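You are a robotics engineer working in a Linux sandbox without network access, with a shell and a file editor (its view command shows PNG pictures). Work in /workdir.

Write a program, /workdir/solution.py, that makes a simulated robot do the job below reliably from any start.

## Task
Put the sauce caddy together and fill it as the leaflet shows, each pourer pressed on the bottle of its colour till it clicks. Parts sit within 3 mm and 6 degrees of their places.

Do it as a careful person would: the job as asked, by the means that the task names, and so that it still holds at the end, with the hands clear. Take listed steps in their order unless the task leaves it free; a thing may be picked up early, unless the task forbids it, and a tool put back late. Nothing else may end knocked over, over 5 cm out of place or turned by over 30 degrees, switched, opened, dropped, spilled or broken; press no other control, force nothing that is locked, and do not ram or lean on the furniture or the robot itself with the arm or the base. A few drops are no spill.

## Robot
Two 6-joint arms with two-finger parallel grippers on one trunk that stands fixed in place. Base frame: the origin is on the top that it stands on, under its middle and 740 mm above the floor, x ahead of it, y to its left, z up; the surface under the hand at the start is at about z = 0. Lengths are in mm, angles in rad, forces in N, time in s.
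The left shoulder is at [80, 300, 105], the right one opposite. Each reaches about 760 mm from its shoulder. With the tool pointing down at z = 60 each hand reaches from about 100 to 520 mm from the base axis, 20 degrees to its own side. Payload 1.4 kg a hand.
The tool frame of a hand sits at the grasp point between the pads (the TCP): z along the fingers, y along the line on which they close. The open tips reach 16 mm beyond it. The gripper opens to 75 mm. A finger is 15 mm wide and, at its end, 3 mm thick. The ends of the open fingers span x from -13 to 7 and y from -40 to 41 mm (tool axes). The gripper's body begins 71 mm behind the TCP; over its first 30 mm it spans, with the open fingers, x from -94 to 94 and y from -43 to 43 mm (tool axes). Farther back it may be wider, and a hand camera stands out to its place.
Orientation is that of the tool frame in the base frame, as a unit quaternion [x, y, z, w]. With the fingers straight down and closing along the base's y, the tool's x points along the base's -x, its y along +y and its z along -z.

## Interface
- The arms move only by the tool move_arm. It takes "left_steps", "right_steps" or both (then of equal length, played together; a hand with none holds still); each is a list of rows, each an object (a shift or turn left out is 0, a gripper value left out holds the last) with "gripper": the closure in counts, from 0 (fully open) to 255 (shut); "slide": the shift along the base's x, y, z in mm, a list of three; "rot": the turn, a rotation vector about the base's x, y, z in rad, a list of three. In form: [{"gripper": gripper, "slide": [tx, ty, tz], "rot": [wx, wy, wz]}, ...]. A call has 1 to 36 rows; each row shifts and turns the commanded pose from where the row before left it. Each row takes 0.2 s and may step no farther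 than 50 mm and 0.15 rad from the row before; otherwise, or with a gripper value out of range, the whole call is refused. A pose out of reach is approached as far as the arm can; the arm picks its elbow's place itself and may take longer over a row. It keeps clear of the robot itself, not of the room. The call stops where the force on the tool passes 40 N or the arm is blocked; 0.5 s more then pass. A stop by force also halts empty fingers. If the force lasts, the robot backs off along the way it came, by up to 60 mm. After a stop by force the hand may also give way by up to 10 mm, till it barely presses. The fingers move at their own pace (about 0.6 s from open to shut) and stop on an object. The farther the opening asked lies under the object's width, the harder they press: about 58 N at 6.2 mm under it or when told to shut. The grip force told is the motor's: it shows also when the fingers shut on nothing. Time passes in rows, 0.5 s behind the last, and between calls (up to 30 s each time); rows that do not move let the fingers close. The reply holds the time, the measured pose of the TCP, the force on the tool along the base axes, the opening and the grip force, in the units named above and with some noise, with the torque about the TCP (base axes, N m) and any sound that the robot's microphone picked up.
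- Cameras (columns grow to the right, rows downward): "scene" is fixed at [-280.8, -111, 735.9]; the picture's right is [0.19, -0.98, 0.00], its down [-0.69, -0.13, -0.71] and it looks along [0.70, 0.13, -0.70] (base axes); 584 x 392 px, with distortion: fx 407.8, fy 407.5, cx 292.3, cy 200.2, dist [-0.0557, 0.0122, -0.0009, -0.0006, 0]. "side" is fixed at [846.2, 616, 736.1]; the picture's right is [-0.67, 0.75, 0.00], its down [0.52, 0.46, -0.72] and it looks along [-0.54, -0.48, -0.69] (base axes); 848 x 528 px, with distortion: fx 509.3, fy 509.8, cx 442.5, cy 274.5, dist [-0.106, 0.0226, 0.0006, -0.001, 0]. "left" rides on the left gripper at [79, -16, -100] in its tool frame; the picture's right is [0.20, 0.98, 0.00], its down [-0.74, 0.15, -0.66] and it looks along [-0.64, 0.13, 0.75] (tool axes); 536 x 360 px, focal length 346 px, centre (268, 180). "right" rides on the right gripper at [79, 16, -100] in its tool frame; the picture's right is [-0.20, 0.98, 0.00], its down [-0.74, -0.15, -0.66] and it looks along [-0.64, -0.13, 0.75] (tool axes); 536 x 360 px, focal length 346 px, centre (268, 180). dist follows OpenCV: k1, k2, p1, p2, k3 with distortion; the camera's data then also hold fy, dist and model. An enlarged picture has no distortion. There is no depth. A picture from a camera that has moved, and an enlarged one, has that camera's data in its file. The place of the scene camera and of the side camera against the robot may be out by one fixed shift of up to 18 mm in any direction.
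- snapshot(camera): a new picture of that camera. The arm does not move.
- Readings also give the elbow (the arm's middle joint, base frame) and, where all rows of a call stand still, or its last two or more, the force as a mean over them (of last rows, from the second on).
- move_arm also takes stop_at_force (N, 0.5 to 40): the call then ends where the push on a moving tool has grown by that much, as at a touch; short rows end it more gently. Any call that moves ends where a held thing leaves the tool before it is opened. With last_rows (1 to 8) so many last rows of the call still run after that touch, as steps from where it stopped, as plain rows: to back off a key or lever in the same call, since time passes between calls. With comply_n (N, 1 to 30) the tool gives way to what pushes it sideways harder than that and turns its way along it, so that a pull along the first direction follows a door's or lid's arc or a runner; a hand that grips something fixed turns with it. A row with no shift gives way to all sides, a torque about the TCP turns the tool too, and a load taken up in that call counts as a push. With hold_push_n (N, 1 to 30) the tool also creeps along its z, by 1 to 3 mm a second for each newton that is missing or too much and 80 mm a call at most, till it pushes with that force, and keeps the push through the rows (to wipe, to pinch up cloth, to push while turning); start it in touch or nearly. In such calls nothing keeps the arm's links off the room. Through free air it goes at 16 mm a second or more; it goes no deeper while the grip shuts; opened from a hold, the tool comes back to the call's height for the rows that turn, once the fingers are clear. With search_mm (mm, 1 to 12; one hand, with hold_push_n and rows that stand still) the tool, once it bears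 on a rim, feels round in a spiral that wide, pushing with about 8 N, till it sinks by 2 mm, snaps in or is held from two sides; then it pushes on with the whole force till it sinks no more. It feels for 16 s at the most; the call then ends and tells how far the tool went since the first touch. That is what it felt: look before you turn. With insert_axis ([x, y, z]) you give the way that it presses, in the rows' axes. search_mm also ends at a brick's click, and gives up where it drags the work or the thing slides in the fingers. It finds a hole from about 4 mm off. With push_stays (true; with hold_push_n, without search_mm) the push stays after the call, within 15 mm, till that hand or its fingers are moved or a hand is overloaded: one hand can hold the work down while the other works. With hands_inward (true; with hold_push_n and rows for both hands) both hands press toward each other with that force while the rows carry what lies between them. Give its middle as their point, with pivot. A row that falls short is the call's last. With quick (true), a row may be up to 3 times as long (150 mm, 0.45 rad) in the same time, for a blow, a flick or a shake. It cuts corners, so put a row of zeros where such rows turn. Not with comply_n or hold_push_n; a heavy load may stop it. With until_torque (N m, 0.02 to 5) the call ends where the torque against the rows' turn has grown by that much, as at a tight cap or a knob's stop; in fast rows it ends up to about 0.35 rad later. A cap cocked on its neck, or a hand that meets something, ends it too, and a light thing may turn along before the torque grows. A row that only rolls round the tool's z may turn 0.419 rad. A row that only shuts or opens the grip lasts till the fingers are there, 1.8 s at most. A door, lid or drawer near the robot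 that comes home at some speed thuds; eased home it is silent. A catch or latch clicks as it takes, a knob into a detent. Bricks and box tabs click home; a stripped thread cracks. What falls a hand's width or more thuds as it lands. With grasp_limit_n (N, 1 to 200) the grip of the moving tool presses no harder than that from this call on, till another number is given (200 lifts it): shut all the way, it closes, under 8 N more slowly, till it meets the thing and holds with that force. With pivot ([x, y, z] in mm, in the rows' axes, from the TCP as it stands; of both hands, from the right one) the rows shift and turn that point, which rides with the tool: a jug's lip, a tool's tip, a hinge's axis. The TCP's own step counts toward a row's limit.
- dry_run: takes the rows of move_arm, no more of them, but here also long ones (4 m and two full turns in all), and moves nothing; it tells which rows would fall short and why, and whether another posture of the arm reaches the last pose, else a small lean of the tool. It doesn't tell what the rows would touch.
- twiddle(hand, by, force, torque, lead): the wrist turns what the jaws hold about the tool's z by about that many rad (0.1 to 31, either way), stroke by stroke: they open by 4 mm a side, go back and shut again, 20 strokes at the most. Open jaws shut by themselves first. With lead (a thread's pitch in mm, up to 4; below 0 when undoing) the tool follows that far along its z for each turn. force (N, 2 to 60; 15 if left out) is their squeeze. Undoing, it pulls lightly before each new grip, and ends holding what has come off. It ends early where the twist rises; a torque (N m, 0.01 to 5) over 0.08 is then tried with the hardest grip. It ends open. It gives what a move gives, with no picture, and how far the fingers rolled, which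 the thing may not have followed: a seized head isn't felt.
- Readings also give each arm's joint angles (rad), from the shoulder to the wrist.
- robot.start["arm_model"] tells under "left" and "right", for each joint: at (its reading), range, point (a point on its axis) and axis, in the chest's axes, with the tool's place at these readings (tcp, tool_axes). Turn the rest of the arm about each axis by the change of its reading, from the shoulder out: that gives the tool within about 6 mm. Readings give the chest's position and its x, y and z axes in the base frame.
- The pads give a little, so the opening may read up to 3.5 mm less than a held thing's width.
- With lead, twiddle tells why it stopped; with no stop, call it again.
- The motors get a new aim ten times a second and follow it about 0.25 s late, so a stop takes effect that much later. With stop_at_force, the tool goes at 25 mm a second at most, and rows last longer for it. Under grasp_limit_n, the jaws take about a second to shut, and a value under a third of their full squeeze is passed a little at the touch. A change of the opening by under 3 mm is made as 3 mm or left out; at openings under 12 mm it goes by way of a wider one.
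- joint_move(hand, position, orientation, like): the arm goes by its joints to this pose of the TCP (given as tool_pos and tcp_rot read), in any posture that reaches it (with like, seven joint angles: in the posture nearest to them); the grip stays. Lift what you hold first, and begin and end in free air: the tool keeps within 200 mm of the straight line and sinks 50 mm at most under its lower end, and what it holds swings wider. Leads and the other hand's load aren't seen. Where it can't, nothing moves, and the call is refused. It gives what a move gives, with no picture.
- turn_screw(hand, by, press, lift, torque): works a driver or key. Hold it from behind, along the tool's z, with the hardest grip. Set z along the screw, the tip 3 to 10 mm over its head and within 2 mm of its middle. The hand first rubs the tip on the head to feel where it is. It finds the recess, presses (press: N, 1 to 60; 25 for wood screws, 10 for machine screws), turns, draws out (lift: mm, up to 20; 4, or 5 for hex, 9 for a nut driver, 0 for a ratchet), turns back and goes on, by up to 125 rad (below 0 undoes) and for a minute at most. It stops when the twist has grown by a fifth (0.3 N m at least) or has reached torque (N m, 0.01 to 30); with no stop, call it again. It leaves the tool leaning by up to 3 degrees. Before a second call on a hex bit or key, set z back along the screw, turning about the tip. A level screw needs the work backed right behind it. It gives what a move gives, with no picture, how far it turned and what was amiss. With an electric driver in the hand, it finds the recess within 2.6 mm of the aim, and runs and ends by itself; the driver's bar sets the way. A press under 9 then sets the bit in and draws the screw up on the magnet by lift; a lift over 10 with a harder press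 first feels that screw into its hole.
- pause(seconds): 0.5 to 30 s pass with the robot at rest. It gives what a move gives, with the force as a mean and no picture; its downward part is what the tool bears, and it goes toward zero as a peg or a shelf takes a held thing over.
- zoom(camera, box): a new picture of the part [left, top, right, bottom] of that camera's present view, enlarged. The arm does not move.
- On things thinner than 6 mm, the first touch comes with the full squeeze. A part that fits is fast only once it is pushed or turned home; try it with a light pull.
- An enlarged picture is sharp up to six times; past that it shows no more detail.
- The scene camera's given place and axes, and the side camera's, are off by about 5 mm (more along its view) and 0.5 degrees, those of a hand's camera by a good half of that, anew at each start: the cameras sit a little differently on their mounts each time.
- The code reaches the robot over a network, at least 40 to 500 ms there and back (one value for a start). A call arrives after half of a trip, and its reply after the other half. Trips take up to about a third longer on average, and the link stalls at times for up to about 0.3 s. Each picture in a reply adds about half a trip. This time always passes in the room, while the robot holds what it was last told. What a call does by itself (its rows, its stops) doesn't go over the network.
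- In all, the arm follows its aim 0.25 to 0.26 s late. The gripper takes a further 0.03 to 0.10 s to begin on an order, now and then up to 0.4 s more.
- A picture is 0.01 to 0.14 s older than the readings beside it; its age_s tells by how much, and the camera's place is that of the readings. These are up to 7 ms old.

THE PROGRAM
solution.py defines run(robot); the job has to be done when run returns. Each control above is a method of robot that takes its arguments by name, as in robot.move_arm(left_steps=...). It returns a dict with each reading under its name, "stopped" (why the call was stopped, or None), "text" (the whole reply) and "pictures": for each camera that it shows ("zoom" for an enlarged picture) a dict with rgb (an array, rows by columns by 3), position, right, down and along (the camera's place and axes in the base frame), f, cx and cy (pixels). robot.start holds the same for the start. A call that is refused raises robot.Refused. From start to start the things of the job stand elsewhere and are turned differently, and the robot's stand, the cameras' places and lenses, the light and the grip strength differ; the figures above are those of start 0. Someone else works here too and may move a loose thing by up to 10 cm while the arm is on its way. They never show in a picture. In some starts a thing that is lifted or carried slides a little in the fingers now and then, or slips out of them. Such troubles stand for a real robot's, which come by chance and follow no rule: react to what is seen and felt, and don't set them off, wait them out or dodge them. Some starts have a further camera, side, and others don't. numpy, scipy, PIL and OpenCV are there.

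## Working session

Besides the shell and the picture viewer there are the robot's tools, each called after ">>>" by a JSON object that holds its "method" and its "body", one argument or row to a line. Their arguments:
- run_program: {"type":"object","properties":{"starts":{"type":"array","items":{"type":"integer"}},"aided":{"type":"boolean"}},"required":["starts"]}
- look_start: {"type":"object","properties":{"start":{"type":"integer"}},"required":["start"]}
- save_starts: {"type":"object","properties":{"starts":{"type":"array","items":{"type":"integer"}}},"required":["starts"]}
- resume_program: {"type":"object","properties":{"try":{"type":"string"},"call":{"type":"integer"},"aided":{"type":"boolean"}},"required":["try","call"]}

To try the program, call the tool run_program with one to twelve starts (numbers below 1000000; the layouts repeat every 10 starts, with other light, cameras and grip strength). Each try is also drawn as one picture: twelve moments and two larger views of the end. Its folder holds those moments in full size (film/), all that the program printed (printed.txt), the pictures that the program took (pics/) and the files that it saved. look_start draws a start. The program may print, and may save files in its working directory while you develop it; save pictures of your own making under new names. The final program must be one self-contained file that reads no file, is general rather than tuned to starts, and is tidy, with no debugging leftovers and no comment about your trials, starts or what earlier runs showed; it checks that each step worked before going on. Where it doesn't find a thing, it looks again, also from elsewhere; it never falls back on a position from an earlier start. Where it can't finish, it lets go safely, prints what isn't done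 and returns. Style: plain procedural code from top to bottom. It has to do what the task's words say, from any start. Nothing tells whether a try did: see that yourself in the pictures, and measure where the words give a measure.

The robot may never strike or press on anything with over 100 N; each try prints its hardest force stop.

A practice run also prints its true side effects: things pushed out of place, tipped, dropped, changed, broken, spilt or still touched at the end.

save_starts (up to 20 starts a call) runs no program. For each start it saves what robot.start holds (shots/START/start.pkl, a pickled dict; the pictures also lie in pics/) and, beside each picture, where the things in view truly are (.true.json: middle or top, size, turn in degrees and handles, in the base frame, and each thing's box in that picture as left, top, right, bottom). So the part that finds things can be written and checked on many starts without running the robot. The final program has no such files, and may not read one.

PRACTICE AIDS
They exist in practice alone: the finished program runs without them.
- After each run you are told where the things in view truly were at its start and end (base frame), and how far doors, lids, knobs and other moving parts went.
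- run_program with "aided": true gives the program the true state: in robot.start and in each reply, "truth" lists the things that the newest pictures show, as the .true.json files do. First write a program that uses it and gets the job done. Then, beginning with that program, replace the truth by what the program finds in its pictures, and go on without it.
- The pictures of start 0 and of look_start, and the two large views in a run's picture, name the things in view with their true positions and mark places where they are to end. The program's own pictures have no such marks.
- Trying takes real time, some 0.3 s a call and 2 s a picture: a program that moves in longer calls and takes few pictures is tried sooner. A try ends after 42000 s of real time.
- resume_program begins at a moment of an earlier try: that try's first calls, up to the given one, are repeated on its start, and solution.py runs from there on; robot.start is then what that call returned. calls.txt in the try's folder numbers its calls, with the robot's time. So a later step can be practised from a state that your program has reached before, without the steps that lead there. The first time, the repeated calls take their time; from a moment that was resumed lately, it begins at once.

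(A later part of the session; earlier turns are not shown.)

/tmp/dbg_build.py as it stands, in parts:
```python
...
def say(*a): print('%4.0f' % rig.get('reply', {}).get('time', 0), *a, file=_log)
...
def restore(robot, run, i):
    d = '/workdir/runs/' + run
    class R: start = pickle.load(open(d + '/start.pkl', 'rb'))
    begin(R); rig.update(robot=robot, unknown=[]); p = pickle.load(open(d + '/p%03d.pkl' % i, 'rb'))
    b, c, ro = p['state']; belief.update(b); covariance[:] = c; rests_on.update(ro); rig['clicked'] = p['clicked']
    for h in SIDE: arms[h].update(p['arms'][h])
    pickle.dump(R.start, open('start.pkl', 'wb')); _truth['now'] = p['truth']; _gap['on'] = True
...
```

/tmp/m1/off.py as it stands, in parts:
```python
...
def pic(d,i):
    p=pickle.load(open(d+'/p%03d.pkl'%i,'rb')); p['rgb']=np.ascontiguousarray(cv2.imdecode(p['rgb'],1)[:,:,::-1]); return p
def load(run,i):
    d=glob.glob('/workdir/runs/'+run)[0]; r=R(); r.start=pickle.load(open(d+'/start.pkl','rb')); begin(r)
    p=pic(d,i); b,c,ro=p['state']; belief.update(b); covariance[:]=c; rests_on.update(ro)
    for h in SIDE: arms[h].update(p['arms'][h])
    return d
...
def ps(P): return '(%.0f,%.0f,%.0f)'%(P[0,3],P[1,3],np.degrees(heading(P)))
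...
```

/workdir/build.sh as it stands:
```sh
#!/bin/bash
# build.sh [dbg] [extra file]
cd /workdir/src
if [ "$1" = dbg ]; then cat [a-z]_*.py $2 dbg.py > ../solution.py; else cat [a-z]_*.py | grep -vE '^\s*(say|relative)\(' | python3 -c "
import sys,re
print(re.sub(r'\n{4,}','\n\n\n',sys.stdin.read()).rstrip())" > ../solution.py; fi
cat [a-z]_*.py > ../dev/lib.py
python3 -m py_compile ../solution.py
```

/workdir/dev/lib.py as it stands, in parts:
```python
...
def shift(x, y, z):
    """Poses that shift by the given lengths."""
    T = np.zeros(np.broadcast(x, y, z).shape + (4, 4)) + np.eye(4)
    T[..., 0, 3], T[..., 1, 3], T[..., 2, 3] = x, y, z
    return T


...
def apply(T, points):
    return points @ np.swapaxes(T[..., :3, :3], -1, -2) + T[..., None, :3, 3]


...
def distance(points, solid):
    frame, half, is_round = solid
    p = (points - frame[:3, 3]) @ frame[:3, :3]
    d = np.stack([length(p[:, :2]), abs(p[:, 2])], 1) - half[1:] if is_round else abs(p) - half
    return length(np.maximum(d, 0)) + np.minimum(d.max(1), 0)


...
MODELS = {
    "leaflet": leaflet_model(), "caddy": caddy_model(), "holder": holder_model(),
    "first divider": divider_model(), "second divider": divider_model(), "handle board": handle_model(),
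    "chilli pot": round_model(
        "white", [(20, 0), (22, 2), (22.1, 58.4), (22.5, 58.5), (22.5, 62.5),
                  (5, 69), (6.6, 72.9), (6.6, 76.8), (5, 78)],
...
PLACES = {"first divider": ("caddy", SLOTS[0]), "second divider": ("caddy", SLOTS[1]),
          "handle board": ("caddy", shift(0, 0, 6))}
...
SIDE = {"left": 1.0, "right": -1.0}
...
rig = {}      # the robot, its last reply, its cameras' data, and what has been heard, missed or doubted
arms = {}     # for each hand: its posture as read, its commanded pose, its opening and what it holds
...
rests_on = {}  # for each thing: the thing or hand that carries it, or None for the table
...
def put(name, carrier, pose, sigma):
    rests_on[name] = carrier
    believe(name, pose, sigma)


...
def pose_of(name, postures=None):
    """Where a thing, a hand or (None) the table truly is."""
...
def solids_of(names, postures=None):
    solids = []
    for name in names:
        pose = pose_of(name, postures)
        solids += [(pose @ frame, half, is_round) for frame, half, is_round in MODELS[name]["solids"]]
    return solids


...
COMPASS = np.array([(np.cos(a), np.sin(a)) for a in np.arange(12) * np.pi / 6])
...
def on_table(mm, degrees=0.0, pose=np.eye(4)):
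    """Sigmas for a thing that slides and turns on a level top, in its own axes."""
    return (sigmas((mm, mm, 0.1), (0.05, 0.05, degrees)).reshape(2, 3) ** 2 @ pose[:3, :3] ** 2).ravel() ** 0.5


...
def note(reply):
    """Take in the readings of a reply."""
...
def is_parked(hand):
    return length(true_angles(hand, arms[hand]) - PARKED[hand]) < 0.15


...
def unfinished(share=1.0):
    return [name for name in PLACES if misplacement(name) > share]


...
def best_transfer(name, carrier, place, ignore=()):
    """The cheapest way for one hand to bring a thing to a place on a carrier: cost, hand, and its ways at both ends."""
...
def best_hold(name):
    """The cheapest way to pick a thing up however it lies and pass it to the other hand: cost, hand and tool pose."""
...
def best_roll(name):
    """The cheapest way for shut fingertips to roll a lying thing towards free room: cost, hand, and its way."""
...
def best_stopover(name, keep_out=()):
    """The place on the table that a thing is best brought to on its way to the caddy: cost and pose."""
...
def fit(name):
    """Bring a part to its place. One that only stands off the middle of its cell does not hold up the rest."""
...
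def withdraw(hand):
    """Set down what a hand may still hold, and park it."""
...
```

```bash
cd /workdir/dev; cat > t71.py <<'E'
from off import *
d=load('027_start25',309); rig['unknown']=[]
p=pic(d,309); print(p['call'],p['camera'],[ (t['name'],t['centre'],t['tilt'],t['yaw']) for t in p['truth'] if t['name'] in('chilli pot','caddy')])
print({k:v for k,v in rests_on.items()})
n='chilli pot'
print(pose_of(n), ps(pose_of('caddy')))
for h in SIDE: print(h, is_parked(h))
print('transfer',best_transfer(n,*PLACES[n])[0],'hold',best_hold(n)[:2])
c,h,w=best_roll(n); print(c,h); print(w[:,:3,3]); print(w[0])
E
python3 t71.py; grep -n "chilli" ../runs/027_start25/dbg.txt | grep -v obs | tail -22 | cut -c1-170
```

```text
1029 right [('caddy', [383.0, 63.0, 23.0], 0, 109.0), ('chilli pot', [317.0, -33.0, 22.0], 89, -147.0)]
{'leaflet': None, 'caddy': None, 'holder': None, 'first divider': 'caddy', 'second divider': 'caddy', 'handle board': 'caddy', 'chilli pot': None, 'pepper shaker': None, 'toothpick pot': None, 'red bottle': 'caddy', 'red pourer': 'red bottle', 'blue bottle': 'caddy', 'blue pourer': 'blue bottle', 'yellow bottle': 'caddy', 'yellow pourer': 'yellow bottle'}
[[ -0.84  -0.    -0.54 328.85]
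 [ -0.54   0.09   0.84 -56.47]
 [  0.05   1.    -0.07  19.45]
 [  0.     0.     0.     1.  ]] (379,62,109)
left True
right True
transfer inf hold (inf, None)
inf left
[[308.22 -40.75  53.63]
 [345.18 -16.88  53.63]
 [308.22 -40.75  98.63]
 [345.18 -16.88  98.63]]
[[ -0.49   0.84  -0.23 308.22]
 [  0.76   0.54   0.36 -40.75]
 [  0.42   0.    -0.91  53.63]
 [  0.     0.     0.     1.  ]]
2411:1255 SETBACK the chilli pot is out of reach
2435:1255 > still_there chilli pot
2465:1255 plan hold chilli pot None cost inf instead of inf
2470:1255 SETBACK the chilli pot is out of reach
2494:1255 > still_there chilli pot
2524:1255 plan hold chilli pot None cost inf instead of inf
2529:1255 SETBACK the chilli pot is out of reach
2553:1255 > still_there chilli pot
2583:1255 plan hold chilli pot None cost inf instead of inf
2588:1255 SETBACK the chilli pot is out of reach
2612:1255 > still_there chilli pot
2642:1255 plan hold chilli pot None cost inf instead of inf
2647:1255 SETBACK the chilli pot is out of reach
2648:1255 FAILED chilli pot the chilli pot is out of reach
2649:1255 SKIP chilli pot {'centre': [317.0, -33.0, 22.0], 'yaw': -147.0, 'tilt': 89}
2650:1255 > lose chilli pot
2764:1460 INSPECT ['chilli pot'] [0.3 0.3 0.3 0.7 0.8 0.7 0.  0.  0.  inf 0.2 0.3]
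2767:1460 INSPECT ['chilli pot'] [0.3 0.3 0.3 0.7 0.8 0.7 0.  0.  0.  inf 0.2 0.3]
2770:1460 INSPECT ['chilli pot'] [0.3 0.3 0.3 0.7 0.8 0.7 0.  0.  0.  inf 0.2 0.3]
2773:1460 INSPECT ['chilli pot'] [0.3 0.3 0.3 0.7 0.8 0.7 0.  0.  0.  inf 0.2 0.3]
2776:1460 INSPECT ['chilli pot'] [0.3 0.3 0.3 0.7 0.8 0.7 0.  0.  0.  inf 0.2 0.3]
2779:1460 INSPECT ['chilli pot'] [0.3 0.3 0.3 0.7 0.8 0.7 0.  0.  0.  inf 0.2 0.3]
```

```bash
cd /workdir/dev; cat >> t71.py <<'E'
for o in rests_on: print(o, ps(pose_of(o)), end='; ')
print()
body,size,kind=solids_of([n])[0]; print(body[:3,3],size,kind)
for s in (1,-1):
    pt=body[:3,3]+s*30*np.array([0.84,0.54,0])
    print(s,{o:round(float(min(distance(pt[None],so)[0] for so in solids_of([o])))) for o in rests_on if o!=n and min(distance(pt[None],so)[0] for so in solids_of([o]))<80})
E
python3 t71.py | tail -4; sed -n 1,75p ../src/h_plan.py; grep -n "def solids_of" -A22 ../src/f_motion.py;  grep -n "def obstacles" -A16 ../src/f_motion.py
```

```text
leaflet (570,-296,-172); caddy (379,62,109); holder (631,108,-175); first divider (389,34,-161); second divider (369,90,-161); handle board (379,62,109); chilli pot (329,-56,-145); pepper shaker (82,85,-0); toothpick pot (278,-64,-0); red bottle (371,-3,-60); red pourer (371,-3,-60); blue bottle (351,53,149); blue pourer (352,53,149); yellow bottle (332,107,19); yellow pourer (332,107,19); 
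[311.94 -30.29  17.13] [22.   22.   31.25] True
1 {'caddy': 0, 'first divider': 26, 'handle board': 62, 'toothpick pot': 56, 'red bottle': 14, 'blue bottle': 46}
-1 {'caddy': 59, 'first divider': 75, 'toothpick pot': -2, 'red bottle': 73}
# ------------------------------------------------------------------ choosing grasps and places

DETOUR = 2.5  # what it costs to handle a thing once more
OUT_OF_REACH = 20.0  # from this cost on, a move counts as one that can't be made


def misplacement(name):
    """How far a part is from its place, as a share of what is allowed."""
    carrier, place = PLACES[name]
    if rests_on[name] != carrier:
        return np.inf
    if name in POURERS:
        return 0.0 if name in rig["clicked"] else np.inf
    offs = to_step(inv(place @ MODELS[name]["turns"]) @ belief[name])
    off = offs[length(offs[:, 3:]).argmin()]
    return max(length(off[:3]) / 3, np.degrees(length(off[3:] if name in BOARDS else off[3:5])) / 6)


def unfinished(share=1.0):
    return [name for name in PLACES if misplacement(name) > share]


def in_its_cell(name):
    if name not in BOTTLES + POTS or rests_on[name] != "caddy":
        return False
    return length((PLACES[name][1] - belief[name])[:3, 3]) < 10


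def loose_things():
    return [name for name in SMALL if rests_on[name] is None and not is_lost(name)]


def backed_off(name, carrier, tools):
    """Where the tool comes from to take a thing from its carrier, and goes to after letting go."""
    if name in SMALL and carrier not in SIDE:
        return shift(0, 0, 45) @ tools
    return tools @ shift(0, 0, -110 if carrier in SIDE else -45)


def clear_height(carrier):
    """How far a thing has to rise to be free of what it rests on."""
    return {None: 0, "holder": 12, "caddy": 40}.get(carrier, 11)


def strain(tools, margin, gap):
    """What it costs to work near the ends of the joints, near other things, or with a leaning tool."""
    cost = (5 / np.maximum(margin, 0.1)) ** 2 + (3 / np.maximum(gap, 0.1)) ** 2 + (4 - 4 * lean(tools) / np.pi) ** 2
    return np.where((margin > 1.5) & (gap > 1), cost, np.inf)


def grade(hand, ways, opening, solids):
    """The cost of each way; the last axis before the poses runs along a way."""
    angles, margin = solve(hand, ways)
    margin = margin.min(-1)
    gap, reached = np.zeros(margin.shape), margin > 1.5
    if reached.any():
        gaps = room(hand, angles[reached].reshape(-1, 6), hand_balls(hand, opening), solids, 15)
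        gap[reached] = gaps.reshape(reached.sum(), -1).min(1)
    return strain(ways[..., 0, :, :], margin, gap)


def ways_at(name, carrier, pose, grips):
    """For each like-looking turn of a thing and each grip: the tool at it, backed off, and with it lifted free."""
    tools = pose @ MODELS[name]["turns"][:, None] @ grips
    return np.stack([tools, backed_off(name, carrier, tools), shift(0, 0, clear_height(carrier) + 10) @ tools], -3)


def grade_at(hand, name, carrier, pose, spare, ignore, grips=None):
    """The cost of each turn and grip with which a hand may take or leave a thing at a pose."""
    grips = MODELS[name]["grasps"] if grips is None else grips
    ways = ways_at(name, carrier, pose, grips)
    solids = obstacles(hand, [name, *carried_by(name), *ignore], PARKED[OTHER[hand]])
    return grade(hand, ways, width_at(name, grips[0]) + spare, solids), ways


85:def obstacles(hand, ignore=(), other_angles=None):
86-    """Every solid that an arm has to keep clear of."""
87-    other = OTHER[hand]
88-    bulk = np.array([[-44, 0, -95, 66], [-22, 0, -35, 62], [80, 0, -108, 40]], float)
89-    centres, radii = arm_balls(other, true_angles(other, arms[other]) if other_angles is None else other_angles, bulk)
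90-    solids = [cylinder(r, -r, r, shift(*centre)) for centre, r in zip(centres, radii)]
91-    names = [name for name in rests_on if name not in ignore and name not in carried_by(hand)]
92-    return solids + STAND + FEET + rig["unknown"] + solids_of(names)
93-
94-
95-def tool_cover(hand):
96-    """The balls that cover a hand and what it carries."""
97-    back = inv(pose_of(hand))
98-    loads = [apply(back @ pose_of(name), MODELS[name]["skin"]) for name in carried_by(hand)]
99-    return np.vstack([hand_balls(hand, arms[hand]["opening"])] + [np.c_[load, np.ones(len(load))] for load in loads])
100-
101-
```

```bash
cd /workdir/dev; cat > t71.py <<'E'
from off import *
d=load('027_start25',309); rig['unknown']=[]
n='chilli pot'
points = apply(pose_of(n), MODELS[n]["skin"])
c,spot=best_stopover('toothpick pot',points.mean(0) + 90 * np.c_[COMPASS, np.zeros(12)]); print(c, spot if spot is None else ps(spot))
put('toothpick pot',None,spot if spot is not None else shift(200,-200,0),on_table(1))
print('transfer',best_transfer(n,*PLACES[n])[0],'stop',best_stopover(n)[0],'hold',best_hold(n)[:2])
c,h,w=best_roll(n); print(c,h); print(w[:,:3,3]); print(w[0])
E
python3 t71.py
```

```text
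0.9061351049029118 (131,-89,0)
transfer inf stop inf hold (inf, None)
0.26557953318482413 right
[[314.74 -28.49  54.16]
 [277.77 -52.35  54.16]
 [314.74 -28.49  99.16]
 [277.77 -52.35  99.16]]
[[  0.54  -0.79   0.29 314.74]
 [ -0.84  -0.51   0.19 -28.49]
 [ -0.    -0.34  -0.94  54.16]
 [  0.     0.     0.     1.  ]]
```

```bash
cd /workdir; cat > src/extra_resume.py <<'E'


# ---- DEV: go on from a saved picture of an earlier try
def run(robot):
    restore(robot, '027_start25', 309)
    note(robot.pause(seconds=0.5))
    for h in SIDE: arms[h]['aim'] = arms[h]['read']
    try:
        fit('chilli pot')
    except Setback as s:
        say('FAILED', s)
    for h in SIDE: withdraw(h)
    print(unfinished())
E
sed -n 1,200p src/c_arms.py | grep -n "def begin" -A30; grep -n "def begin" -A32 src/*.py | cut -d- -f3- | head -50; sed -n '1026,1032p' runs/027_start25/calls.txt | cut -c1-150
```

```text
src/g_survey.py:12:def begin(robot):
    for record in (rig, arms, belief, rests_on):
        record.clear()
    shots = robot.start["pictures"]
    rig.update(robot=robot, shots=shots, fixed=[camera for camera in ("scene", "side") if camera in shots],
               eyes={camera: given_pose(shot) for camera, shot in shots.items()},
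               casts={camera: np.median(tones(shot["rgb"])[..., :2], (0, 1)) for camera, shot in shots.items()},
               sounds="", clicked=set(), doubtful=set(), **{"last seen": {}})
    for hand in SIDE:
        q = np.delete(robot.start[hand + "_joint angles"], 2)
        arms[hand] = dict(posture_of(hand, q, 0), **{"seen at": q, "stopped at": []})
    note(robot.start)
    for hand in SIDE:
        arms[hand]["aim"] = arms[hand]["read"]
        rig["eyes"][hand] = inv(arms[hand]["read"]) @ rig["eyes"][hand]
    forget()


def forget():
    """Know nothing of the table, and only roughly how the arms and cameras err."""
    rig["unknown"] = [over_the_table(100)]
    doubt_the_rig()
    for name in MODELS:
        put(name, None, NOWHERE, np.zeros(6))
    rack()


def draw_back(hand):
    """Leave the first pose up and towards the shoulder, where nothing can stand, and park."""
    tool = pose_of(hand)
    inwards = (60, 300 * SIDE[hand]) - tool[:2, 3]
    slide_to(hand, shift(*inwards * (1 - 210 / length(inwards)), 150 - tool[2, 3]) @ tool, 35)
    park(hand)
1026 1258.3 s zoom
1027 1258.6 s zoom
1028 1258.9 s snapshot
1029 1259.1 s snapshot
1030 1267.2 s zoom
1031 1267.4 s zoom
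1032 1267.7 s zoom
```

```bash
cd /workdir; python3 - <<'E'
import re
s=open('src/extra_resume.py').read()
s=s.replace("    note(robot.pause(seconds=0.5))\n","    note(robot.pause(seconds=0.5)); rig['last seen']['chilli pot'] = pose_of('chilli pot')[:3, 3]\n")
open('src/extra_resume.py','w').write(s)
E
grep -n "last seen" src/[a-z]_*.py | cut -c1-170; ./build.sh dbg extra_resume.py
```

```text
src/d_belief.py:63:    rig["last seen"][name] = pose_of(name)
src/d_belief.py:138:    """Forget the leftover error of an arm, the more the farther it has moved since it was last seen."""
src/e_vision.py:368:    if name in rig["last seen"]:
src/e_vision.py:369:        chosen = chosen[np.argsort(length(spots[chosen] - rig["last seen"][name][:3, 3]))]
src/e_vision.py:377:        sights.append(in_sight(picture, behind if small and name not in rig["last seen"] else spots, parts))
src/e_vision.py:425:    """Where in the room the pictures show most of a lost thing's colour, not far from where it was last seen."""
src/e_vision.py:430:    return points[(amounts / (1 + (length(points[:, :2] - rig["last seen"][name][:2, 3]) / 200) ** 2)).argmax()]
src/e_vision.py:492:    if name not in POTS or name not in rig["last seen"] or MODELS[name]["colour"] == "white":
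src/e_vision.py:508:    last = rig["last seen"].get(name)
src/g_survey.py:19:               sounds="", clicked=set(), doubtful=set(), **{"last seen": {}})
src/g_survey.py:85:                strayed = name in PLACES and name in rig["last seen"]
src/g_survey.py:92:        near = rig["last seen"].get(missing[0]) if attempt < views - 1 else None
```

>>> {"method": "resume_program", "body": {
  "try": "027_start25",
  "call": 1029,
  "aided": true
}}

```text
start 25: the program ran to its end; ended at 1831 s after 437 calls; force stops 5, the hardest at 46 N; side effects: none; picture: runs/035_start25/film.png
truly, at the start (base frame, mm): caddy middle [428.0, 27.0, 23.0], turned -177.0 degrees; divider middle [640.0, 167.0, 25.0], turned -158.0 degrees; divider middle [662.0, 112.0, 25.0], turned -158.0 degrees; handle board middle [685.0, 56.0, 80.0], turned -158.0 degrees; soy bottle middle [289.0, -153.0, 52.0], turned -91.0 degrees; vinegar bottle middle [190.0, -256.0, 52.0], turned 95.0 degrees; oil bottle middle [201.0, -113.0, 52.0], turned 130.0 degrees; chilli pot middle [235.0, 41.0, 39.0], turned -162.0 degrees; pepper shaker middle [88.0, 87.0, 39.0], turned -136.0 degrees; toothpick pot middle [283.0, -57.0, 35.0], turned -60.0 degrees; red pourer middle [316.0, 301.0, 15.0], turned 126.0 degrees; blue pourer middle [410.0, 210.0, 15.0], turned -11.0 degrees; yellow pourer middle [204.0, -50.0, 15.0], turned 98.0 degrees; leaflet middle [567.0, -286.0, 133.0], turned -172.0 degrees; divider holder middle [662.0, 112.0, 9.0], turned -158.0 degrees
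truly, at the end (base frame, mm): caddy middle [272.0, 37.0, 23.0], turned 109.0 degrees; divider middle [282.0, 9.0, 26.0], turned -161.0 degrees; divider middle [262.0, 64.0, 26.0], turned -161.0 degrees; handle board middle [272.0, 36.0, 81.0], turned 109.0 degrees; soy bottle middle [264.0, -28.0, 58.0], turned -62.0 degrees; vinegar bottle middle [245.0, 28.0, 58.0], turned 27.0 degrees; oil bottle middle [225.0, 82.0, 58.0], turned 169.0 degrees; chilli pot middle [320.0, -10.0, 45.0], turned -113.0 degrees; pepper shaker middle [88.0, 87.0, 39.0], turned -136.0 degrees; toothpick pot middle [136.0, -38.0, 35.0], turned -86.0 degrees; red pourer middle [264.0, -28.0, 112.0], turned 65.0 degrees; blue pourer middle [245.0, 28.0, 112.0], turned 138.0 degrees; yellow pourer middle [225.0, 82.0, 112.0], turned 117.0 degrees
['pepper shaker', 'toothpick pot']
```

```bash
cd /workdir; cp solution_031.py solution.py; grep -vE "obs |feel |> travel|< travel|view_of|truth" runs/035_start25/dbg.txt | cut -c1-190 | head -120
```

```text
1260 KEY stops so far 1
1260 plan hold chilli pot None cost inf instead of inf
1260 > put_aside toothpick pot
1260 plan toothpick pot right cost 0.4 tilt 10
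1260 > pick_up toothpick pot right
1266 KEY stops so far 1
1270 KEY stops so far 1
1271 KEY stops so far 1
1274 KEY stops so far 1
1274 KEY stops so far 1
1276 KEY stops so far 1
1276 KEY stops so far 1
1277 KEY stops so far 1
1279 KEY stops so far 1
1279 gripped toothpick pot width 42.6 force 32.7
1280 KEY stops so far 1
1280 < pick_up None cpu 0.2
1280 > lead_in toothpick pot
1284 KEY stops so far 1
1285 KEY stops so far 1
1286 KEY stops so far 1
1287 KEY stops so far 1
1287 KEY stops so far 1
1288 KEY stops so far 1
1289 KEY stops so far 1
1289 lined toothpick pot bel [0.2 0.2 5.8] lean 0.0 true [-0.5  2.3  5.3] tilt 0 0 F [ 0.4  0.7 -1.4]
1290 KEY stops so far 1
1290 lowered toothpick pot bel [0.5 1.1 5. ] lean 0.1 true [-0.5  3.3  4.3] tilt 1 0 F [-0.3  0.  -0.4]
1290 < lead_in None cpu 0.3
1290 > set_down toothpick pot
1292 STOPPED stopped in row 3 (right hand): touch
1292 KEY stops so far 1
1292 seated toothpick pot bel [0.6 1.3 0.5] lean 0.2 true [-0.5  3.3  0.3] tilt 1 0 F [-0.1  0.3  0.6]
1293 KEY stops so far 1
1295 KEY stops so far 1
1295 placed toothpick pot bel [0.4 1.9 0. ] lean 0.0 true [-0.5  3.   0.3] tilt 0 0
1295 < set_down None cpu 0.1
1295 < put_aside None cpu 2.8
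1295 plan hold chilli pot None cost inf instead of inf
1295 plan roll chilli pot right cost 0.3 [314.9 -28.9  54.2] [278.  -52.8  54.2]
1300 KEY stops so far 1
1303 KEY stops so far 1
1307 STOPPED stopped in row 17 (right hand): touch
1307 KEY stops so far 1
1311 JUMP chilli pot [-18. -12.   0.] on None at [301.0, -44.0, 22.0] tilt 89
1311 KEY stops so far 1
1313 KEY stops so far 1
1315 KEY stops so far 1
1315 > lose chilli pot
1315 < lose None cpu 0.0
1315 SETBACK the chilli pot lies too near something else
1315 > recover
1316 KEY stops so far 1
1321 KEY stops so far 1
1321 > still_there caddy
1321 < still_there True cpu 0.2
1321 > still_there holder
1321 < still_there True cpu 0.6
1321 > still_there pepper shaker
1321 < still_there True cpu 0.3
1321 > still_there toothpick pot
1321 < still_there True cpu 0.2
1331 KEY stops so far 1
1334 KEY stops so far 1
1338 KEY stops so far 1
1342 KEY stops so far 1
1344 KEY stops so far 1
1344 > search chilli pot
1344 guess chilli pot None lean 94 [309.8 -67.3  22.3] 0.7112361447572083
1344 < search True cpu 4.0
1344 < recover None cpu 6.9
1344 plan hold chilli pot right cost 6.2 instead of inf
1344 > pick_up chilli pot right
1354 JUMP chilli pot [18.8 10.1 -3.3] on None at [300.0, -44.0, 22.0] tilt 89
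1354 KEY stops so far 1
1359 KEY stops so far 1
1361 KEY stops so far 1
1363 KEY stops so far 1
1364 KEY stops so far 1
1366 KEY stops so far 1
1366 gripped chilli pot width 44.2 force 32.6
1367 KEY stops so far 1
1367 < pick_up None cpu 0.3
1367 plan handover chilli pot right cost 5.9 tilts 105 0 [424.3 -56.4 219.2] [38.5]
1372 KEY stops so far 1
1373 KEY stops so far 1
1377 KEY stops so far 1
1380 KEY stops so far 1
1385 KEY stops so far 1
1386 KEY stops so far 1
1387 KEY stops so far 1
1388 KEY stops so far 1
1389 KEY stops so far 1
1390 KEY stops so far 1
1392 KEY stops so far 1
1392 gripped chilli pot width 43.1 force 33.3
1393 KEY stops so far 1
1396 KEY stops so far 1
1400 KEY stops so far 1
1400 > put_down chilli pot
1400 > lead_in chilli pot
1406 JUMP chilli pot [ -5.8   8.6 -12.8] on left at [194.0, 140.0, 40.0] tilt 179
1406 KEY stops so far 1
1408 KEY stops so far 1
1409 KEY stops so far 1
1410 KEY stops so far 1
1411 KEY stops so far 1
1412 KEY stops so far 1
1413 KEY stops so far 1
1413 lined chilli pot bel [-3.2  1.1  9.7] lean 0.7 true [-0.4 -1.8  0.3] tilt 178 0 F [ 1.6  0.3 39.4]
1414 JUMP chilli pot [-1.6  3.  -3.8] on left at [191.0, 142.0, 39.0] tilt 179
1414 STOPPED stopped in row 1 (left hand): the force on the tool passed its limit at 45 N (the readings are from after the stop); the commanded pose is now the measured one
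1414 KEY stops so far 2, the hardest at 45 N
1414 lowered chilli pot bel [-2.6 -0.8 13.6] lean 1.0 true [-1.4 -0.8  0.3] tilt 179 0 F [ 0.3  0.2 17.8]
1415 KEY stops so far 2, the hardest at 45 N
1418 KEY stops so far 2, the hardest at 45 N
1421 KEY stops so far 2, the hardest at 45 N
1422 KEY stops so far 2, the hardest at 45 N
1422 KEY stops so far 2, the hardest at 45 N
1423 STOPPED stopped in row 1 (left hand): the force on the tool passed its limit at 46 N (the readings are from after the stop); the commanded pose is now the measured one
```

View /workdir/runs/035_start25/film.png

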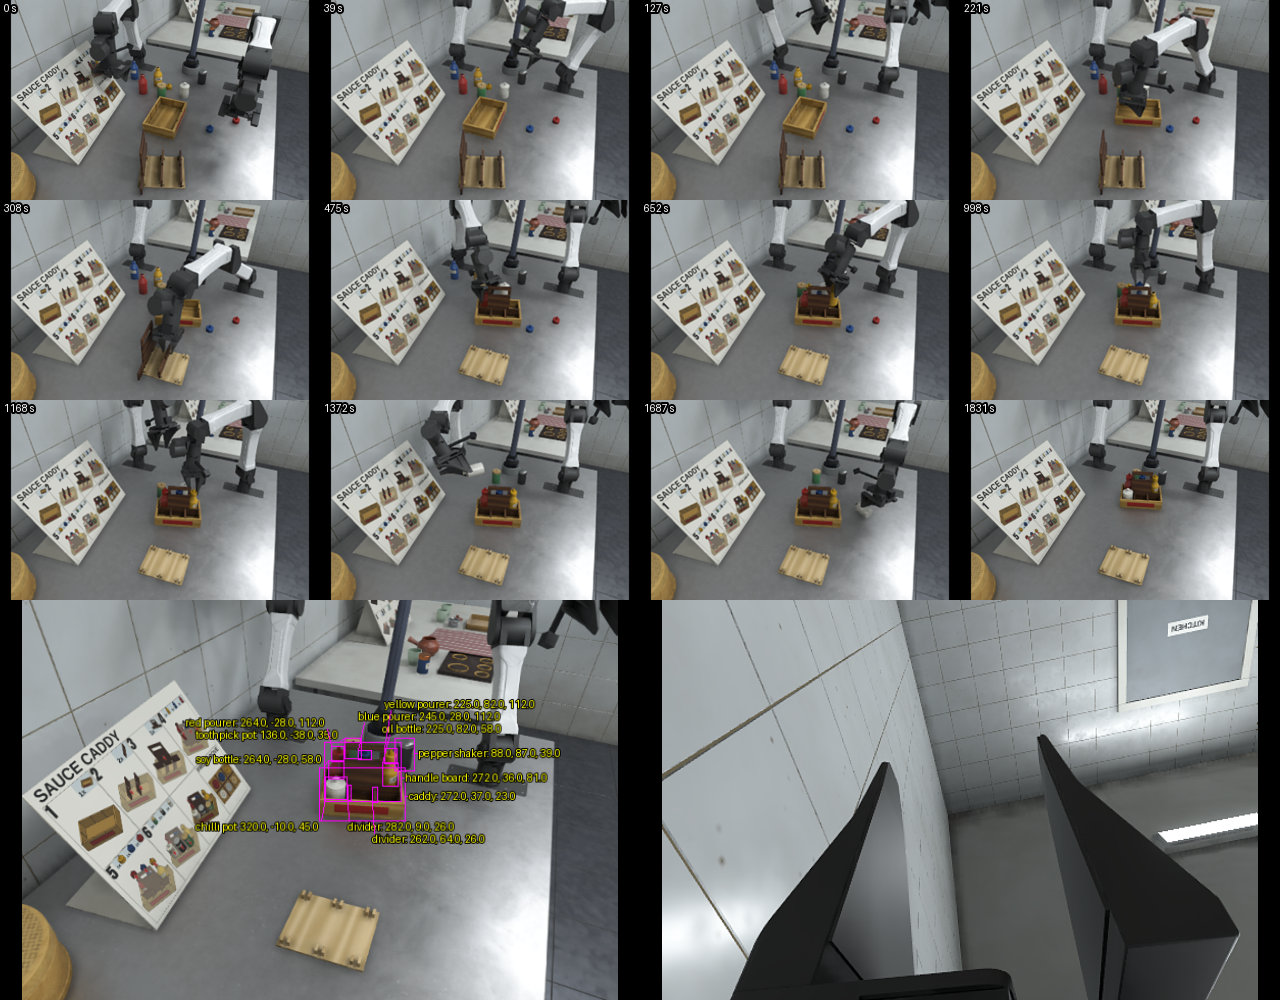

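```bash
cd /workdir; grep -vE "obs |feel |> travel|< travel|view_of|truth|KEY|still_there" runs/035_start25/dbg.txt | cut -c1-150 | sed -n '47,130p'; grep -n "def upside_down" -A22 src/e_vision.py; grep -n '"chilli pot"' -B1 -A4 src/b_things.py | cut -c1-170
```

```text
1431 < recover None cpu 1.7
1431 > put_down chilli pot
1431 > lead_in chilli pot
1447 SETBACK the chilli pot can't be held over its place
1447 > recover
1449 JUMP chilli pot [-1.4  2.3 -5.5] on left at [201.0, 84.0, 76.0] tilt 179
1449 < recover None cpu 1.6
1449 > put_down chilli pot
1449 > lead_in chilli pot
1465 lined chilli pot bel [-1.8  2.9  8.2] lean 0.9 true [-0.5  0.2  0.3] tilt 179 0 F [-0.9 -0.8 29.1]
1466 lowered chilli pot bel [-1.9  3.   8. ] lean 0.9 true [-0.5  0.2  0.3] tilt 179 0 F [-0.4 -3.4 33.5]
1473 lined chilli pot bel [-1.5  3.   7.7] lean 0.7 true [-0.5  0.2  0.3] tilt 178 0 F [-1.8 -0.5 35.1]
1474 JUMP chilli pot [-0.8  2.  -4.9] on left at [183.0, 66.0, 39.0] tilt 179
1474 STOPPED stopped in row 1 (left hand): the force on the tool passed its limit at 42 N (the readings are from after the stop); the commanded pose i
1474 lowered chilli pot bel [-1.7  3.  12.6] lean 0.5 true [-1.5  2.2  0.3] tilt 179 0 F [ 0.4 -1.2 17.1]
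1482 SETBACK the chilli pot can't be held over its place
1482 > recover
1484 JUMP chilli pot [-1.   2.1 -4.9] on left at [186.0, 62.0, 75.0] tilt 179
1484 < recover None cpu 2.0
1484 > put_down chilli pot
1484 > lead_in chilli pot
1500 lined chilli pot bel [0.7 4.6 8.9] lean 0.9 true [3.3 2.5 0.3] tilt 179 0 F [-1.7  0.8 35.6]
1501 JUMP chilli pot [-2.3  1.9 -4.2] on left at [181.0, 130.0, 39.0] tilt 179
1501 STOPPED stopped in row 1 (left hand): the force on the tool passed its limit at 43 N (the readings are from after the stop); the commanded pose i
1501 lowered chilli pot bel [ 2.   4.7 13.1] lean 1.4 true [2.3 4.5 0.3] tilt 179 0 F [-1.  -1.3 17.1]
1513 SETBACK the chilli pot can't be held over its place
1513 > recover
1514 JUMP chilli pot [-1.4  1.4 -5.9] on left at [176.0, 126.0, 74.0] tilt 178
1518 < recover None cpu 1.4
1518 > put_down chilli pot
1518 > lead_in chilli pot
1533 lined chilli pot bel [-3.7 -1.4  8.3] lean 0.8 true [-1.  -4.7  0.3] tilt 178 0 F [-2.1 -3.4 30.9]
1534 JUMP chilli pot [-2.   1.3 -4.4] on left at [288.0, 219.0, 39.0] tilt 177
1534 STOPPED stopped in row 1 (left hand): touch
1534 lowered chilli pot bel [-1.7 -2.7 12.7] lean 0.8 true [-1.  -4.7  0.3] tilt 177 0 F [-0.6 -1.2 17.7]
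1546 lined chilli pot bel [-3.8 -1.   8.8] lean 0.9 true [-1.  -4.7  0.3] tilt 178 0 F [-0.8 -4.1 27.8]
1547 lowered chilli pot bel [-4.2 -0.6  8.4] lean 0.7 true [-1.  -3.7  0.3] tilt 177 0 F [ 0.2 -5.2 33.1]
1554 lined chilli pot bel [-4.1  0.3  7.7] lean 0.8 true [-1.  -3.7  0.3] tilt 177 0 F [-1.5 -4.4 36.8]
1555 STOPPED stopped in row 1 (left hand): the force on the tool passed its limit at 41 N (the readings are from after the stop); the commanded pose i
1555 lowered chilli pot bel [-7.8  6.1 11.4] lean 1.9 true [-5.   1.3  0.3] tilt 170 0 F [-1.1 -1.4 11.6]
1564 SETBACK the chilli pot can't be held over its place
1564 > recover
1571 < recover None cpu 2.2
1571 > put_down chilli pot
1571 > lead_in chilli pot
1582 JUMP chilli pot [-7.1  2.2 -0.2] on left at [261.0, 199.0, 39.0] tilt 165
1590 lined chilli pot bel [3.7 2.2 8. ] lean 1.2 true [-0.7 -4.3  0.3] tilt 163 0 F [-0.1  1.2  7.9]
1590 lowered chilli pot bel [4.4 2.6 7.3] lean 1.6 true [-0.7 -3.3  0.3] tilt 162 0 F [ 0.3 -1.7 12.5]
1598 lined chilli pot bel [1.3 1.  7.4] lean 0.7 true [-2.7 -5.3  0.3] tilt 162 0 F [-0.3  1.2 10.5]
1599 lowered chilli pot bel [1.6 1.3 7.1] lean 1.2 true [-2.7 -5.3  0.3] tilt 162 0 F [ 0.2 -1.2 14.5]
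1606 lined chilli pot bel [0.7 0.9 6.7] lean 0.6 true [-5.7 -6.3 -0.7] tilt 161 0 F [-1.1  0.5 11. ]
1607 lowered chilli pot bel [1.5 2.3 5.8] lean 1.1 true [-4.7 -5.3 -0.7] tilt 159 0 F [ 0.1 -0.2 14.7]
1607 < lead_in None cpu 2.6
1607 > set_down chilli pot
1608 seated chilli pot bel [3.1 5.9 4.3] lean 2.2 true [-4.7 -3.3 -0.7] tilt 156 0 F [ 1.4  1.3 16.2]
1609 JUMP chilli pot [ 20.2  30.7 -11.7] on None at [280.0, 234.0, 22.0] tilt 89
1611 SETBACK the chilli pot did not stay
1611 > recover
1642 > lose chilli pot
1642 < lose None cpu 0.0
1670 > search chilli pot
1670 guess chilli pot None lean 89 [298.5 265.8  22.5] 0.773128682752342
1670 < search True cpu 3.3
1670 < recover None cpu 14.9
1670 plan hold chilli pot left cost 6.1 instead of inf
1670 > pick_up chilli pot left
1682 JUMP chilli pot [-12.6 -22.3  16.1] on None at [280.0, 234.0, 22.0] tilt 89
1696 gripped chilli pot width 43.4 force 33.2
1697 < pick_up None cpu 0.2
1697 plan handover chilli pot left cost 6.4 tilts 90 10 [376.4 -77.7 314.4] [24.3]
1720 gripped chilli pot width 43.8 force 32.4
1729 > put_down chilli pot
1729 > lead_in chilli pot
1741 lined chilli pot bel [0.  0.4 6.9] lean 0.2 true [-1.   0.3  7.3] tilt 0 0 F [-1.3 -0.4 -0.1]
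1742 lowered chilli pot bel [-1.   0.1  5.3] lean 0.3 true [-2.   0.3  5.3] tilt 0 0 F [ 1.1 -0.9 -0.6]
1742 < lead_in None cpu 0.1
1742 > set_down chilli pot
1743 seated chilli pot bel [-0.7  0.5  0.2] lean 0.2 true [-2.   0.3  0.3] tilt 0 0 F [-0.6 -1.1  2.9]
1746 placed chilli pot bel [-1.   0.1  0. ] lean 0.0 true [-1.9  1.5  0.3] tilt 0 0
1746 < set_down None cpu 0.1
1746 < put_down None cpu 0.4
1746 > choose_holder_pose
1746 < choose_holder_pose  cpu 0.0
1746 > choose_caddy_pose
490:def upside_down(name, pictures):
491-    """Whether a pot shows more of its body's colour where its lid should be than where its foot should be."""
492-    if name not in POTS or name not in rig["last seen"] or MODELS[name]["colour"] == "white":
493-        return False
494-    rings = ((22.3, 5), (22.3, 8), (14, -2.5), (8, -2.5))
495-    foot, amounts = np.vstack([np.c_[radius * COMPASS, np.full(12, z)] for radius, z in rings]), []
496-    for points, usual in ((apply(turned_over(name), foot), 0.0), (foot, 0.42)):
497-        tints = 5 * [usual]
498-        for picture in pictures:
499-            spots = apply(pose_of(name, picture["arms"]), points)
500-            pixels = project(picture, apply(inv(camera_pose(picture)), spots[in_sight(picture, spots)]))
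501-            tints += list(tint(picture, pixels, MODELS[name]["colour"]))
502-        amounts.append(np.mean(tints))
503-    return amounts[0] > amounts[1]
504-
505-
506-def guesses(name, pictures):
507-    """Where a lost thing may be, the likeliest first: what it rests on, its pose, and the sigmas."""
508-    last = rig["last seen"].get(name)
509-    if name in PLACES and last is not None:
510-        seats = [PLACES[name]] + ([("holder", IN_HOLDER[name])] if name in BOARDS else [])
511-        for carrier, place in seats:
512-            if length((pose_of(carrier) @ place - last)[:2, 3]) < 80:
134-POURERS = [colour + " pourer" for colour in SAUCES]
135:POTS = ["chilli pot", "pepper shaker", "toothpick pot"]
136-MODELS = {
137-    "leaflet": leaflet_model(), "caddy": caddy_model(), "holder": holder_model(),
138-    "first divider": divider_model(), "second divider": divider_model(), "handle board": handle_model(),
139:    "chilli pot": round_model(
140-        "white", [(20, 0), (22, 2), (22.1, 58.4), (22.5, 58.5), (22.5, 62.5),
141-                  (5, 69), (6.6, 72.9), (6.6, 76.8), (5, 78)],
142-        [1, 4, 7], [(22, 0, 62.5), (13, 62, 66), (6, 66, 78)], 44),
143-    "pepper shaker": round_model(
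```

```bash
cd /workdir; sed -n '432,490p;506,580p' src/e_vision.py; sed -n 62,100p src/g_survey.py
```

```text
def tumbled(name, pictures):
    """The poses in which a thing that may have fallen best matches the colours and edges of the pictures."""
    spot, centring = likeliest_spot(name, pictures), shift(*-shell(name).mean(0))
    size = length(apply(centring, shell(name))).max()
    low, step = np.maximum(spot - 1.5 * size - 10, (-np.inf, -np.inf, 0)), max(2.5, size / 16)
    points, field = traces(name, pictures, low, spot + 1.5 * size + 10, step)
    near = points[length(points - spot) < size][::20]
    details = [in_sight(picture, near).mean() * min(2, picture["f"] / length(camera_pose(picture)[:3, 3] - spot))
               for picture in pictures]
    views = [pictures[k] for k in np.argsort(details)[-5:]]

    def score(poses, by_edges):
        cells = (apply(poses @ centring, shell(name)) - low) / step
        marks = map_coordinates(field, cells.reshape(-1, 3).T, order=1, cval=-0.3).reshape(len(poses), -1).mean(1)
        for view in views if by_edges else []:
            marks += contour_likeness(name, view, inv(camera_pose(view)) @ poses @ centring) / len(views)
        return marks

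    weights = np.maximum(field.ravel(), 0) ** 2 + 1e-9
    poses = shift(*chance.choice(points, 3000, p=weights / weights.sum()).T)
    poses[:, :3, :3] = Rotation.from_quat(chance.normal(size=(len(poses), 4))).as_matrix()
    scores = score(poses, False)
    for kept, count, scale in ((300, 10, 0.25), (150, 20, 0.15), (50, 40, 0.1), (25, 40, 0.05), (25, 30, 0.03)):
        poses = poses[np.argsort(-scores)[:kept]]
        if kept == 50:
            poses = np.concatenate([poses, poses @ rot(X, np.pi)])
        steps = scale * chance.normal(size=(len(poses), count, 6)) * np.repeat((size / 2, 1), 3)
        steps[:, 0] = 0
        tries = poses[:, None] @ from_step(steps.reshape(-1, 6)).reshape(-1, count, 4, 4)
        marks = score(tries.reshape(-1, 4, 4), scale < 0.2).reshape(-1, count)
        poses, scores = tries[np.arange(len(tries)), marks.argmax(1)], marks.max(1)
    found = []
    for pose in poses[np.argsort(-scores)]:
        if all(lean(inv(other) @ pose) > 0.3 or length((other - pose)[:3, 3]) > size / 4 for other in found):
            found.append(pose)
    return np.array(found[:5]) @ centring


def on_table(mm, degrees=0.0, pose=np.eye(4)):
    """Sigmas for a thing that slides and turns on a level top, in its own axes."""
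    return (sigmas((mm, mm, 0.1), (0.05, 0.05, degrees)).reshape(2, 3) ** 2 @ pose[:3, :3] ** 2).ravel() ** 0.5


def rack():
    for board, place in IN_HOLDER.items():
        put(board, "holder", place, sigmas((2, 0.5, 0.2), (1, 0.1, 0.4)))


def what_is_under(name, pose):
    """The caddy or the holder if a part at this pose is over it, else None."""
    middle = apply(pose, shell(name)).mean(0)
    for carrier in ("caddy", "holder") if name in PLACES else ():
        if (abs(apply(inv(pose_of(carrier)), middle[None])[0, :2]) < MODELS[carrier]["skin"].max(0)[:2]).all():
            return carrier
    return None


def upside_down(name, pictures):
def guesses(name, pictures):
    """Where a lost thing may be, the likeliest first: what it rests on, its pose, and the sigmas."""
    last = rig["last seen"].get(name)
    if name in PLACES and last is not None:
        seats = [PLACES[name]] + ([("holder", IN_HOLDER[name])] if name in BOARDS else [])
        for carrier, place in seats:
            if length((pose_of(carrier) @ place - last)[:2, 3]) < 80:
                yield carrier, pose_of(carrier) @ place, sigmas((1.5, 1.5 if name in SMALL else 0.7, 0.3), 0.3)
        for pose in tumbled(name, pictures):
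            for way_up in [pose, pose @ turned_over(name)] if name in POTS else [pose]:
                yield what_is_under(name, pose), way_up, sigmas(3, 6)
    for pose in [] if name in BOARDS else candidates(name, pictures)[:8 if last is None else 4]:
        if name == "caddy" and last is not None and np.cos(heading(pose) - heading(last)) < 0:
            pose = pose @ rot(Z, np.pi)
        yield "caddy" if pose[2, 3] > 3 else None, pose, on_table(6, 0 if name in SMALL else 6)


def search(name, pictures, least):
    """Find a lost thing: the guess is kept whose outline fits best, if more than the least share of it does."""
    before = remember()
    best = (least, before)
    for carrier, pose, sigma in guesses(name, pictures):
        put(name, carrier, inv(pose_of(carrier)) @ pose, sigma)
        parts = [name] + carried_by(name)
        views = [picture for picture in pictures if visible_outline(name, picture)]
        views += close_ups(parts) if len(views) < 5 else []
        share = confirm(name, views)
        if share and not upside_down(name, views):
            shares = [share] + [confirm(part, views) for part in parts[1:]]
            share = np.mean([share for share in shares if share is not None])
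            best = (share + 0.02, remember()) if share > best[0] else best
        say('guess', name, carrier, 'lean %.0f' % np.degrees(lean(pose_of(name))), pose_of(name)[:3, 3], share)
        recall(before)
        if best[0] > FITS_WELL - 0.03:
            break
    recall(best[1])
    return not is_lost(name)


def place_leaflet(guess, pictures):
    """Fit the leaflet's outline from a guess, and learn nothing else from it."""
    before = remember()
    put("leaflet", None, guess, on_table(15, 2))
    confirm("leaflet", pictures)
    pose = pose_of("leaflet")
    recall(before)
    put("leaflet", None, pose, on_table(0))


def find_leaflet(pictures):
    """Find the leaflet, which faces the work, by its coloured drawings on white paper."""
    drawings, paper, round_it = MODELS["leaflet"]["marks"]
    looks = []
    for picture in pictures:
        pixels = grid(*map(np.arange, picture["size"]))
        tone = tones(picture["rgb"]) - picture["grey"]
        warm = np.clip((tone[..., 0] - tone[..., 1] - 0.1) / 0.2, 0, 1).T
        looks.append((picture, warm, tint(picture, pixels, "white").reshape(warm.shape)))

    def score(places):
        total = 0
        for picture, warm, white in looks:
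            poses = inv(camera_pose(picture)) @ shift(places[:, 0], places[:, 1], 0) @ rot(Z, places[:, 2])
            for points, image in ((drawings, warm), (paper, 0.7 * white - warm), (round_it, -0.3 * white - 0.5 * warm)):
                pixels = project(picture, apply(poses, points))
                column, row = cell_of(picture, pixels)
                total = total + (image[column, row] * in_frame(picture, pixels)).mean(1)
        return total / len(looks)

    places = grid(np.arange(200, 900, 20), np.arange(-520, 600, 20), np.arange(-0.9, 0.91, 0.12))
    places[:, 2] += np.arctan2(places[:, 1], places[:, 0] - 330) - np.pi / 2
    places = places[length(places[:, :2] - (300, 0)) > 250]
    for scale in (1.0, 0.5, 0.2):
        scores = np.concatenate([score(part) for part in np.array_split(places, 10)])
        leaders = places[np.argsort(-scores)[:30]]
                  else length(spots[:, :2] - near[:2, 3]) < radius]
    spots = spots[np.min([distance(spots, solid) for solid in STAND + solids_of(rests_on)], 0) > 13]
    if not len(spots):
        return None
    looks = sum(in_sight(picture, spots) * (1.0 if picture["camera"] in SIDE else 0.4) for picture in pictures)
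    return view_of(hand, spots[looks <= np.percentile(looks, 25)], 280 if near is None else 200, 480, 25, pictures)


def look_for(name, pictures):
    """Add views from near by of where a part that has gone missing most likely is."""
    spot, size = likeliest_spot(name, pictures), length(np.ptp(shell(name), axis=0)) / 2
    pictures += filter(None, [take_picture(camera, spot, size + 40) for camera in rig["fixed"]])
    for hand in ("left", "left", "right", "right"):
        points = spot + chance.normal(0, size / 3, (40, 3)) * (1, 1, 0.3)
        pictures += filter(None, [view_of(hand, points, 150 + size, 400, 30, pictures)])


def find_all(names, pictures, views):
    """Search for those of the things that are lost, from more and more sides. Gives those not found."""
    for attempt in range(views + 1):
        missing = []
        for name in names:
            if is_lost(name) and rests_on[name] is None:
                strayed = name in PLACES and name in rig["last seen"]
                if strayed:
                    look_for(name, pictures)
                if not search(name, pictures, np.interp(attempt, (0, views), (0.69, 0.6) if strayed else (0.63, 0.56))):
                    missing.append(name)
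        if not missing or attempt == views:
            return missing
        near = rig["last seen"].get(missing[0]) if attempt < views - 1 else None
        for hand in SIDE:
            pictures += filter(None, [further_view(hand, pictures, near, 120 + 60 * attempt)])


def calibrate():
    """Learn the errors of the arms and cameras from many views of the caddy; gives the pictures."""
    found = {name: pose_of(name) for name in ("caddy", "holder")}
    fixed, views = close_ups(["caddy"]) + close_ups(["holder"] + BOARDS), []
```

```bash
cd /workdir; awk '/> search chilli pot/{f=1} f{print} /< search/{if(f)exit}' runs/035_start25/dbg.txt | cut -c1-110 | awk '{print}' | head -70; cat dev/show.py
```

```text
1344 > search chilli pot
1344   obs 18 side chilli pot OK sup 0.69 d2 26 n 202 step [-19.1 -11.5  -7.9  -1.6   0.3  -1. ] sig [4.7 3.5 
1344   obs 11 side chilli pot OK sup 0.74 d2 8 n 202 step [-9.  -4.1 -4.5  0.  -0.2 -0.6] sig [4.2 2.1 2. ]
1344   obs 12 side chilli pot OK sup 0.75 d2 5 n 202 step [-6.4 -3.1 -3.2  0.  -0.1 -0.2] sig [4.  2.1 2. ]
1344   obs 9 side chilli pot OK sup 0.76 d2 4 n 202 step [-4.2 -2.1 -2.2  0.1 -0.1 -0.1] sig [4.  2.1 1.9]
1344   obs 10 side chilli pot OK sup 0.76 d2 2 n 202 step [-2.8 -1.5 -1.5  0.  -0.1 -0. ] sig [3.9 2.1 1.9]
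1344   obs 19 left chilli pot OK sup 0.62 d2 23 n 189 step [ 6.9  3.2  3.1 -0.1  0.3  0.3] sig [1.9 1.5 1.5]
1344   obs 20 left chilli pot OK sup 0.64 d2 30 n 206 step [ 0.8  2.9 -3.9  0.2 -0.4 -0.1] sig [1.8 1.  1.6]
1344   obs 22 right chilli pot OK sup 0.74 d2 29 n 158 step [ 4.8  1.4 -1.4 -0.4  0.1 -0.2] sig [1.7 1.1 0.9]
1344 guess chilli pot None lean 94 [309.8 -67.3  22.3] 0.7112361447572083
1344 < search True cpu 4.0
# show.py run ids... : pictures with the fitted outlines
import sys,pickle,cv2,numpy as np,glob
d=glob.glob('/workdir/runs/'+sys.argv[1])[0]; M=[]
f=open(d+'/marks.pkl','rb')
try:
    while True: M.append(pickle.load(f))
except Exception: pass
ims=[]; a=sys.argv[2:]; W=int(a.pop(0)[1:]) if a[0][0]=='w' else 536; bare=a[0]=='bare' and a.pop(0)
for i in map(int,a):
    p=pickle.load(open(d+'/p%03d.pkl'%i,'rb')); im=cv2.imdecode(p['rgb'],1); im=np.clip(255*(im/255.)**.75,0,255).astype('u1'); k=W/im.shape[1]
    im=cv2.resize(im,None,fx=k,fy=k,interpolation=cv2.INTER_AREA if k<1 else cv2.INTER_CUBIC)
    for n,m in ({m[1]:m for m in M if m[0]==i} if not bare else {}).items():
        for u,v in ((m[3]+.5)*k).astype(int):
            if 0<=u<im.shape[1] and 0<=v<im.shape[0]: im[v,u]=(0,255,0) if m[2] else (255,0,255)
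    cv2.putText(im,'%d %s'%(i,p['camera']),(3,14),0,.5,(0,255,255)); c=np.zeros((int(W*.675),W,3),'u1'); c[:im.shape[0]]=im[:len(c),:W]; ims.append(c)
n=max(1,min(len(ims),1620//W))
while len(ims)%n: ims.append(ims[0]*0)
cv2.imwrite('/workdir/m.png',np.vstack([np.hstack(ims[i:i+n]) for i in range(0,len(ims),n)]))
```

```bash
cd /workdir/dev; python3 show.py '035*' 18 19 20 21 22 23
```

```text
(no output)
```

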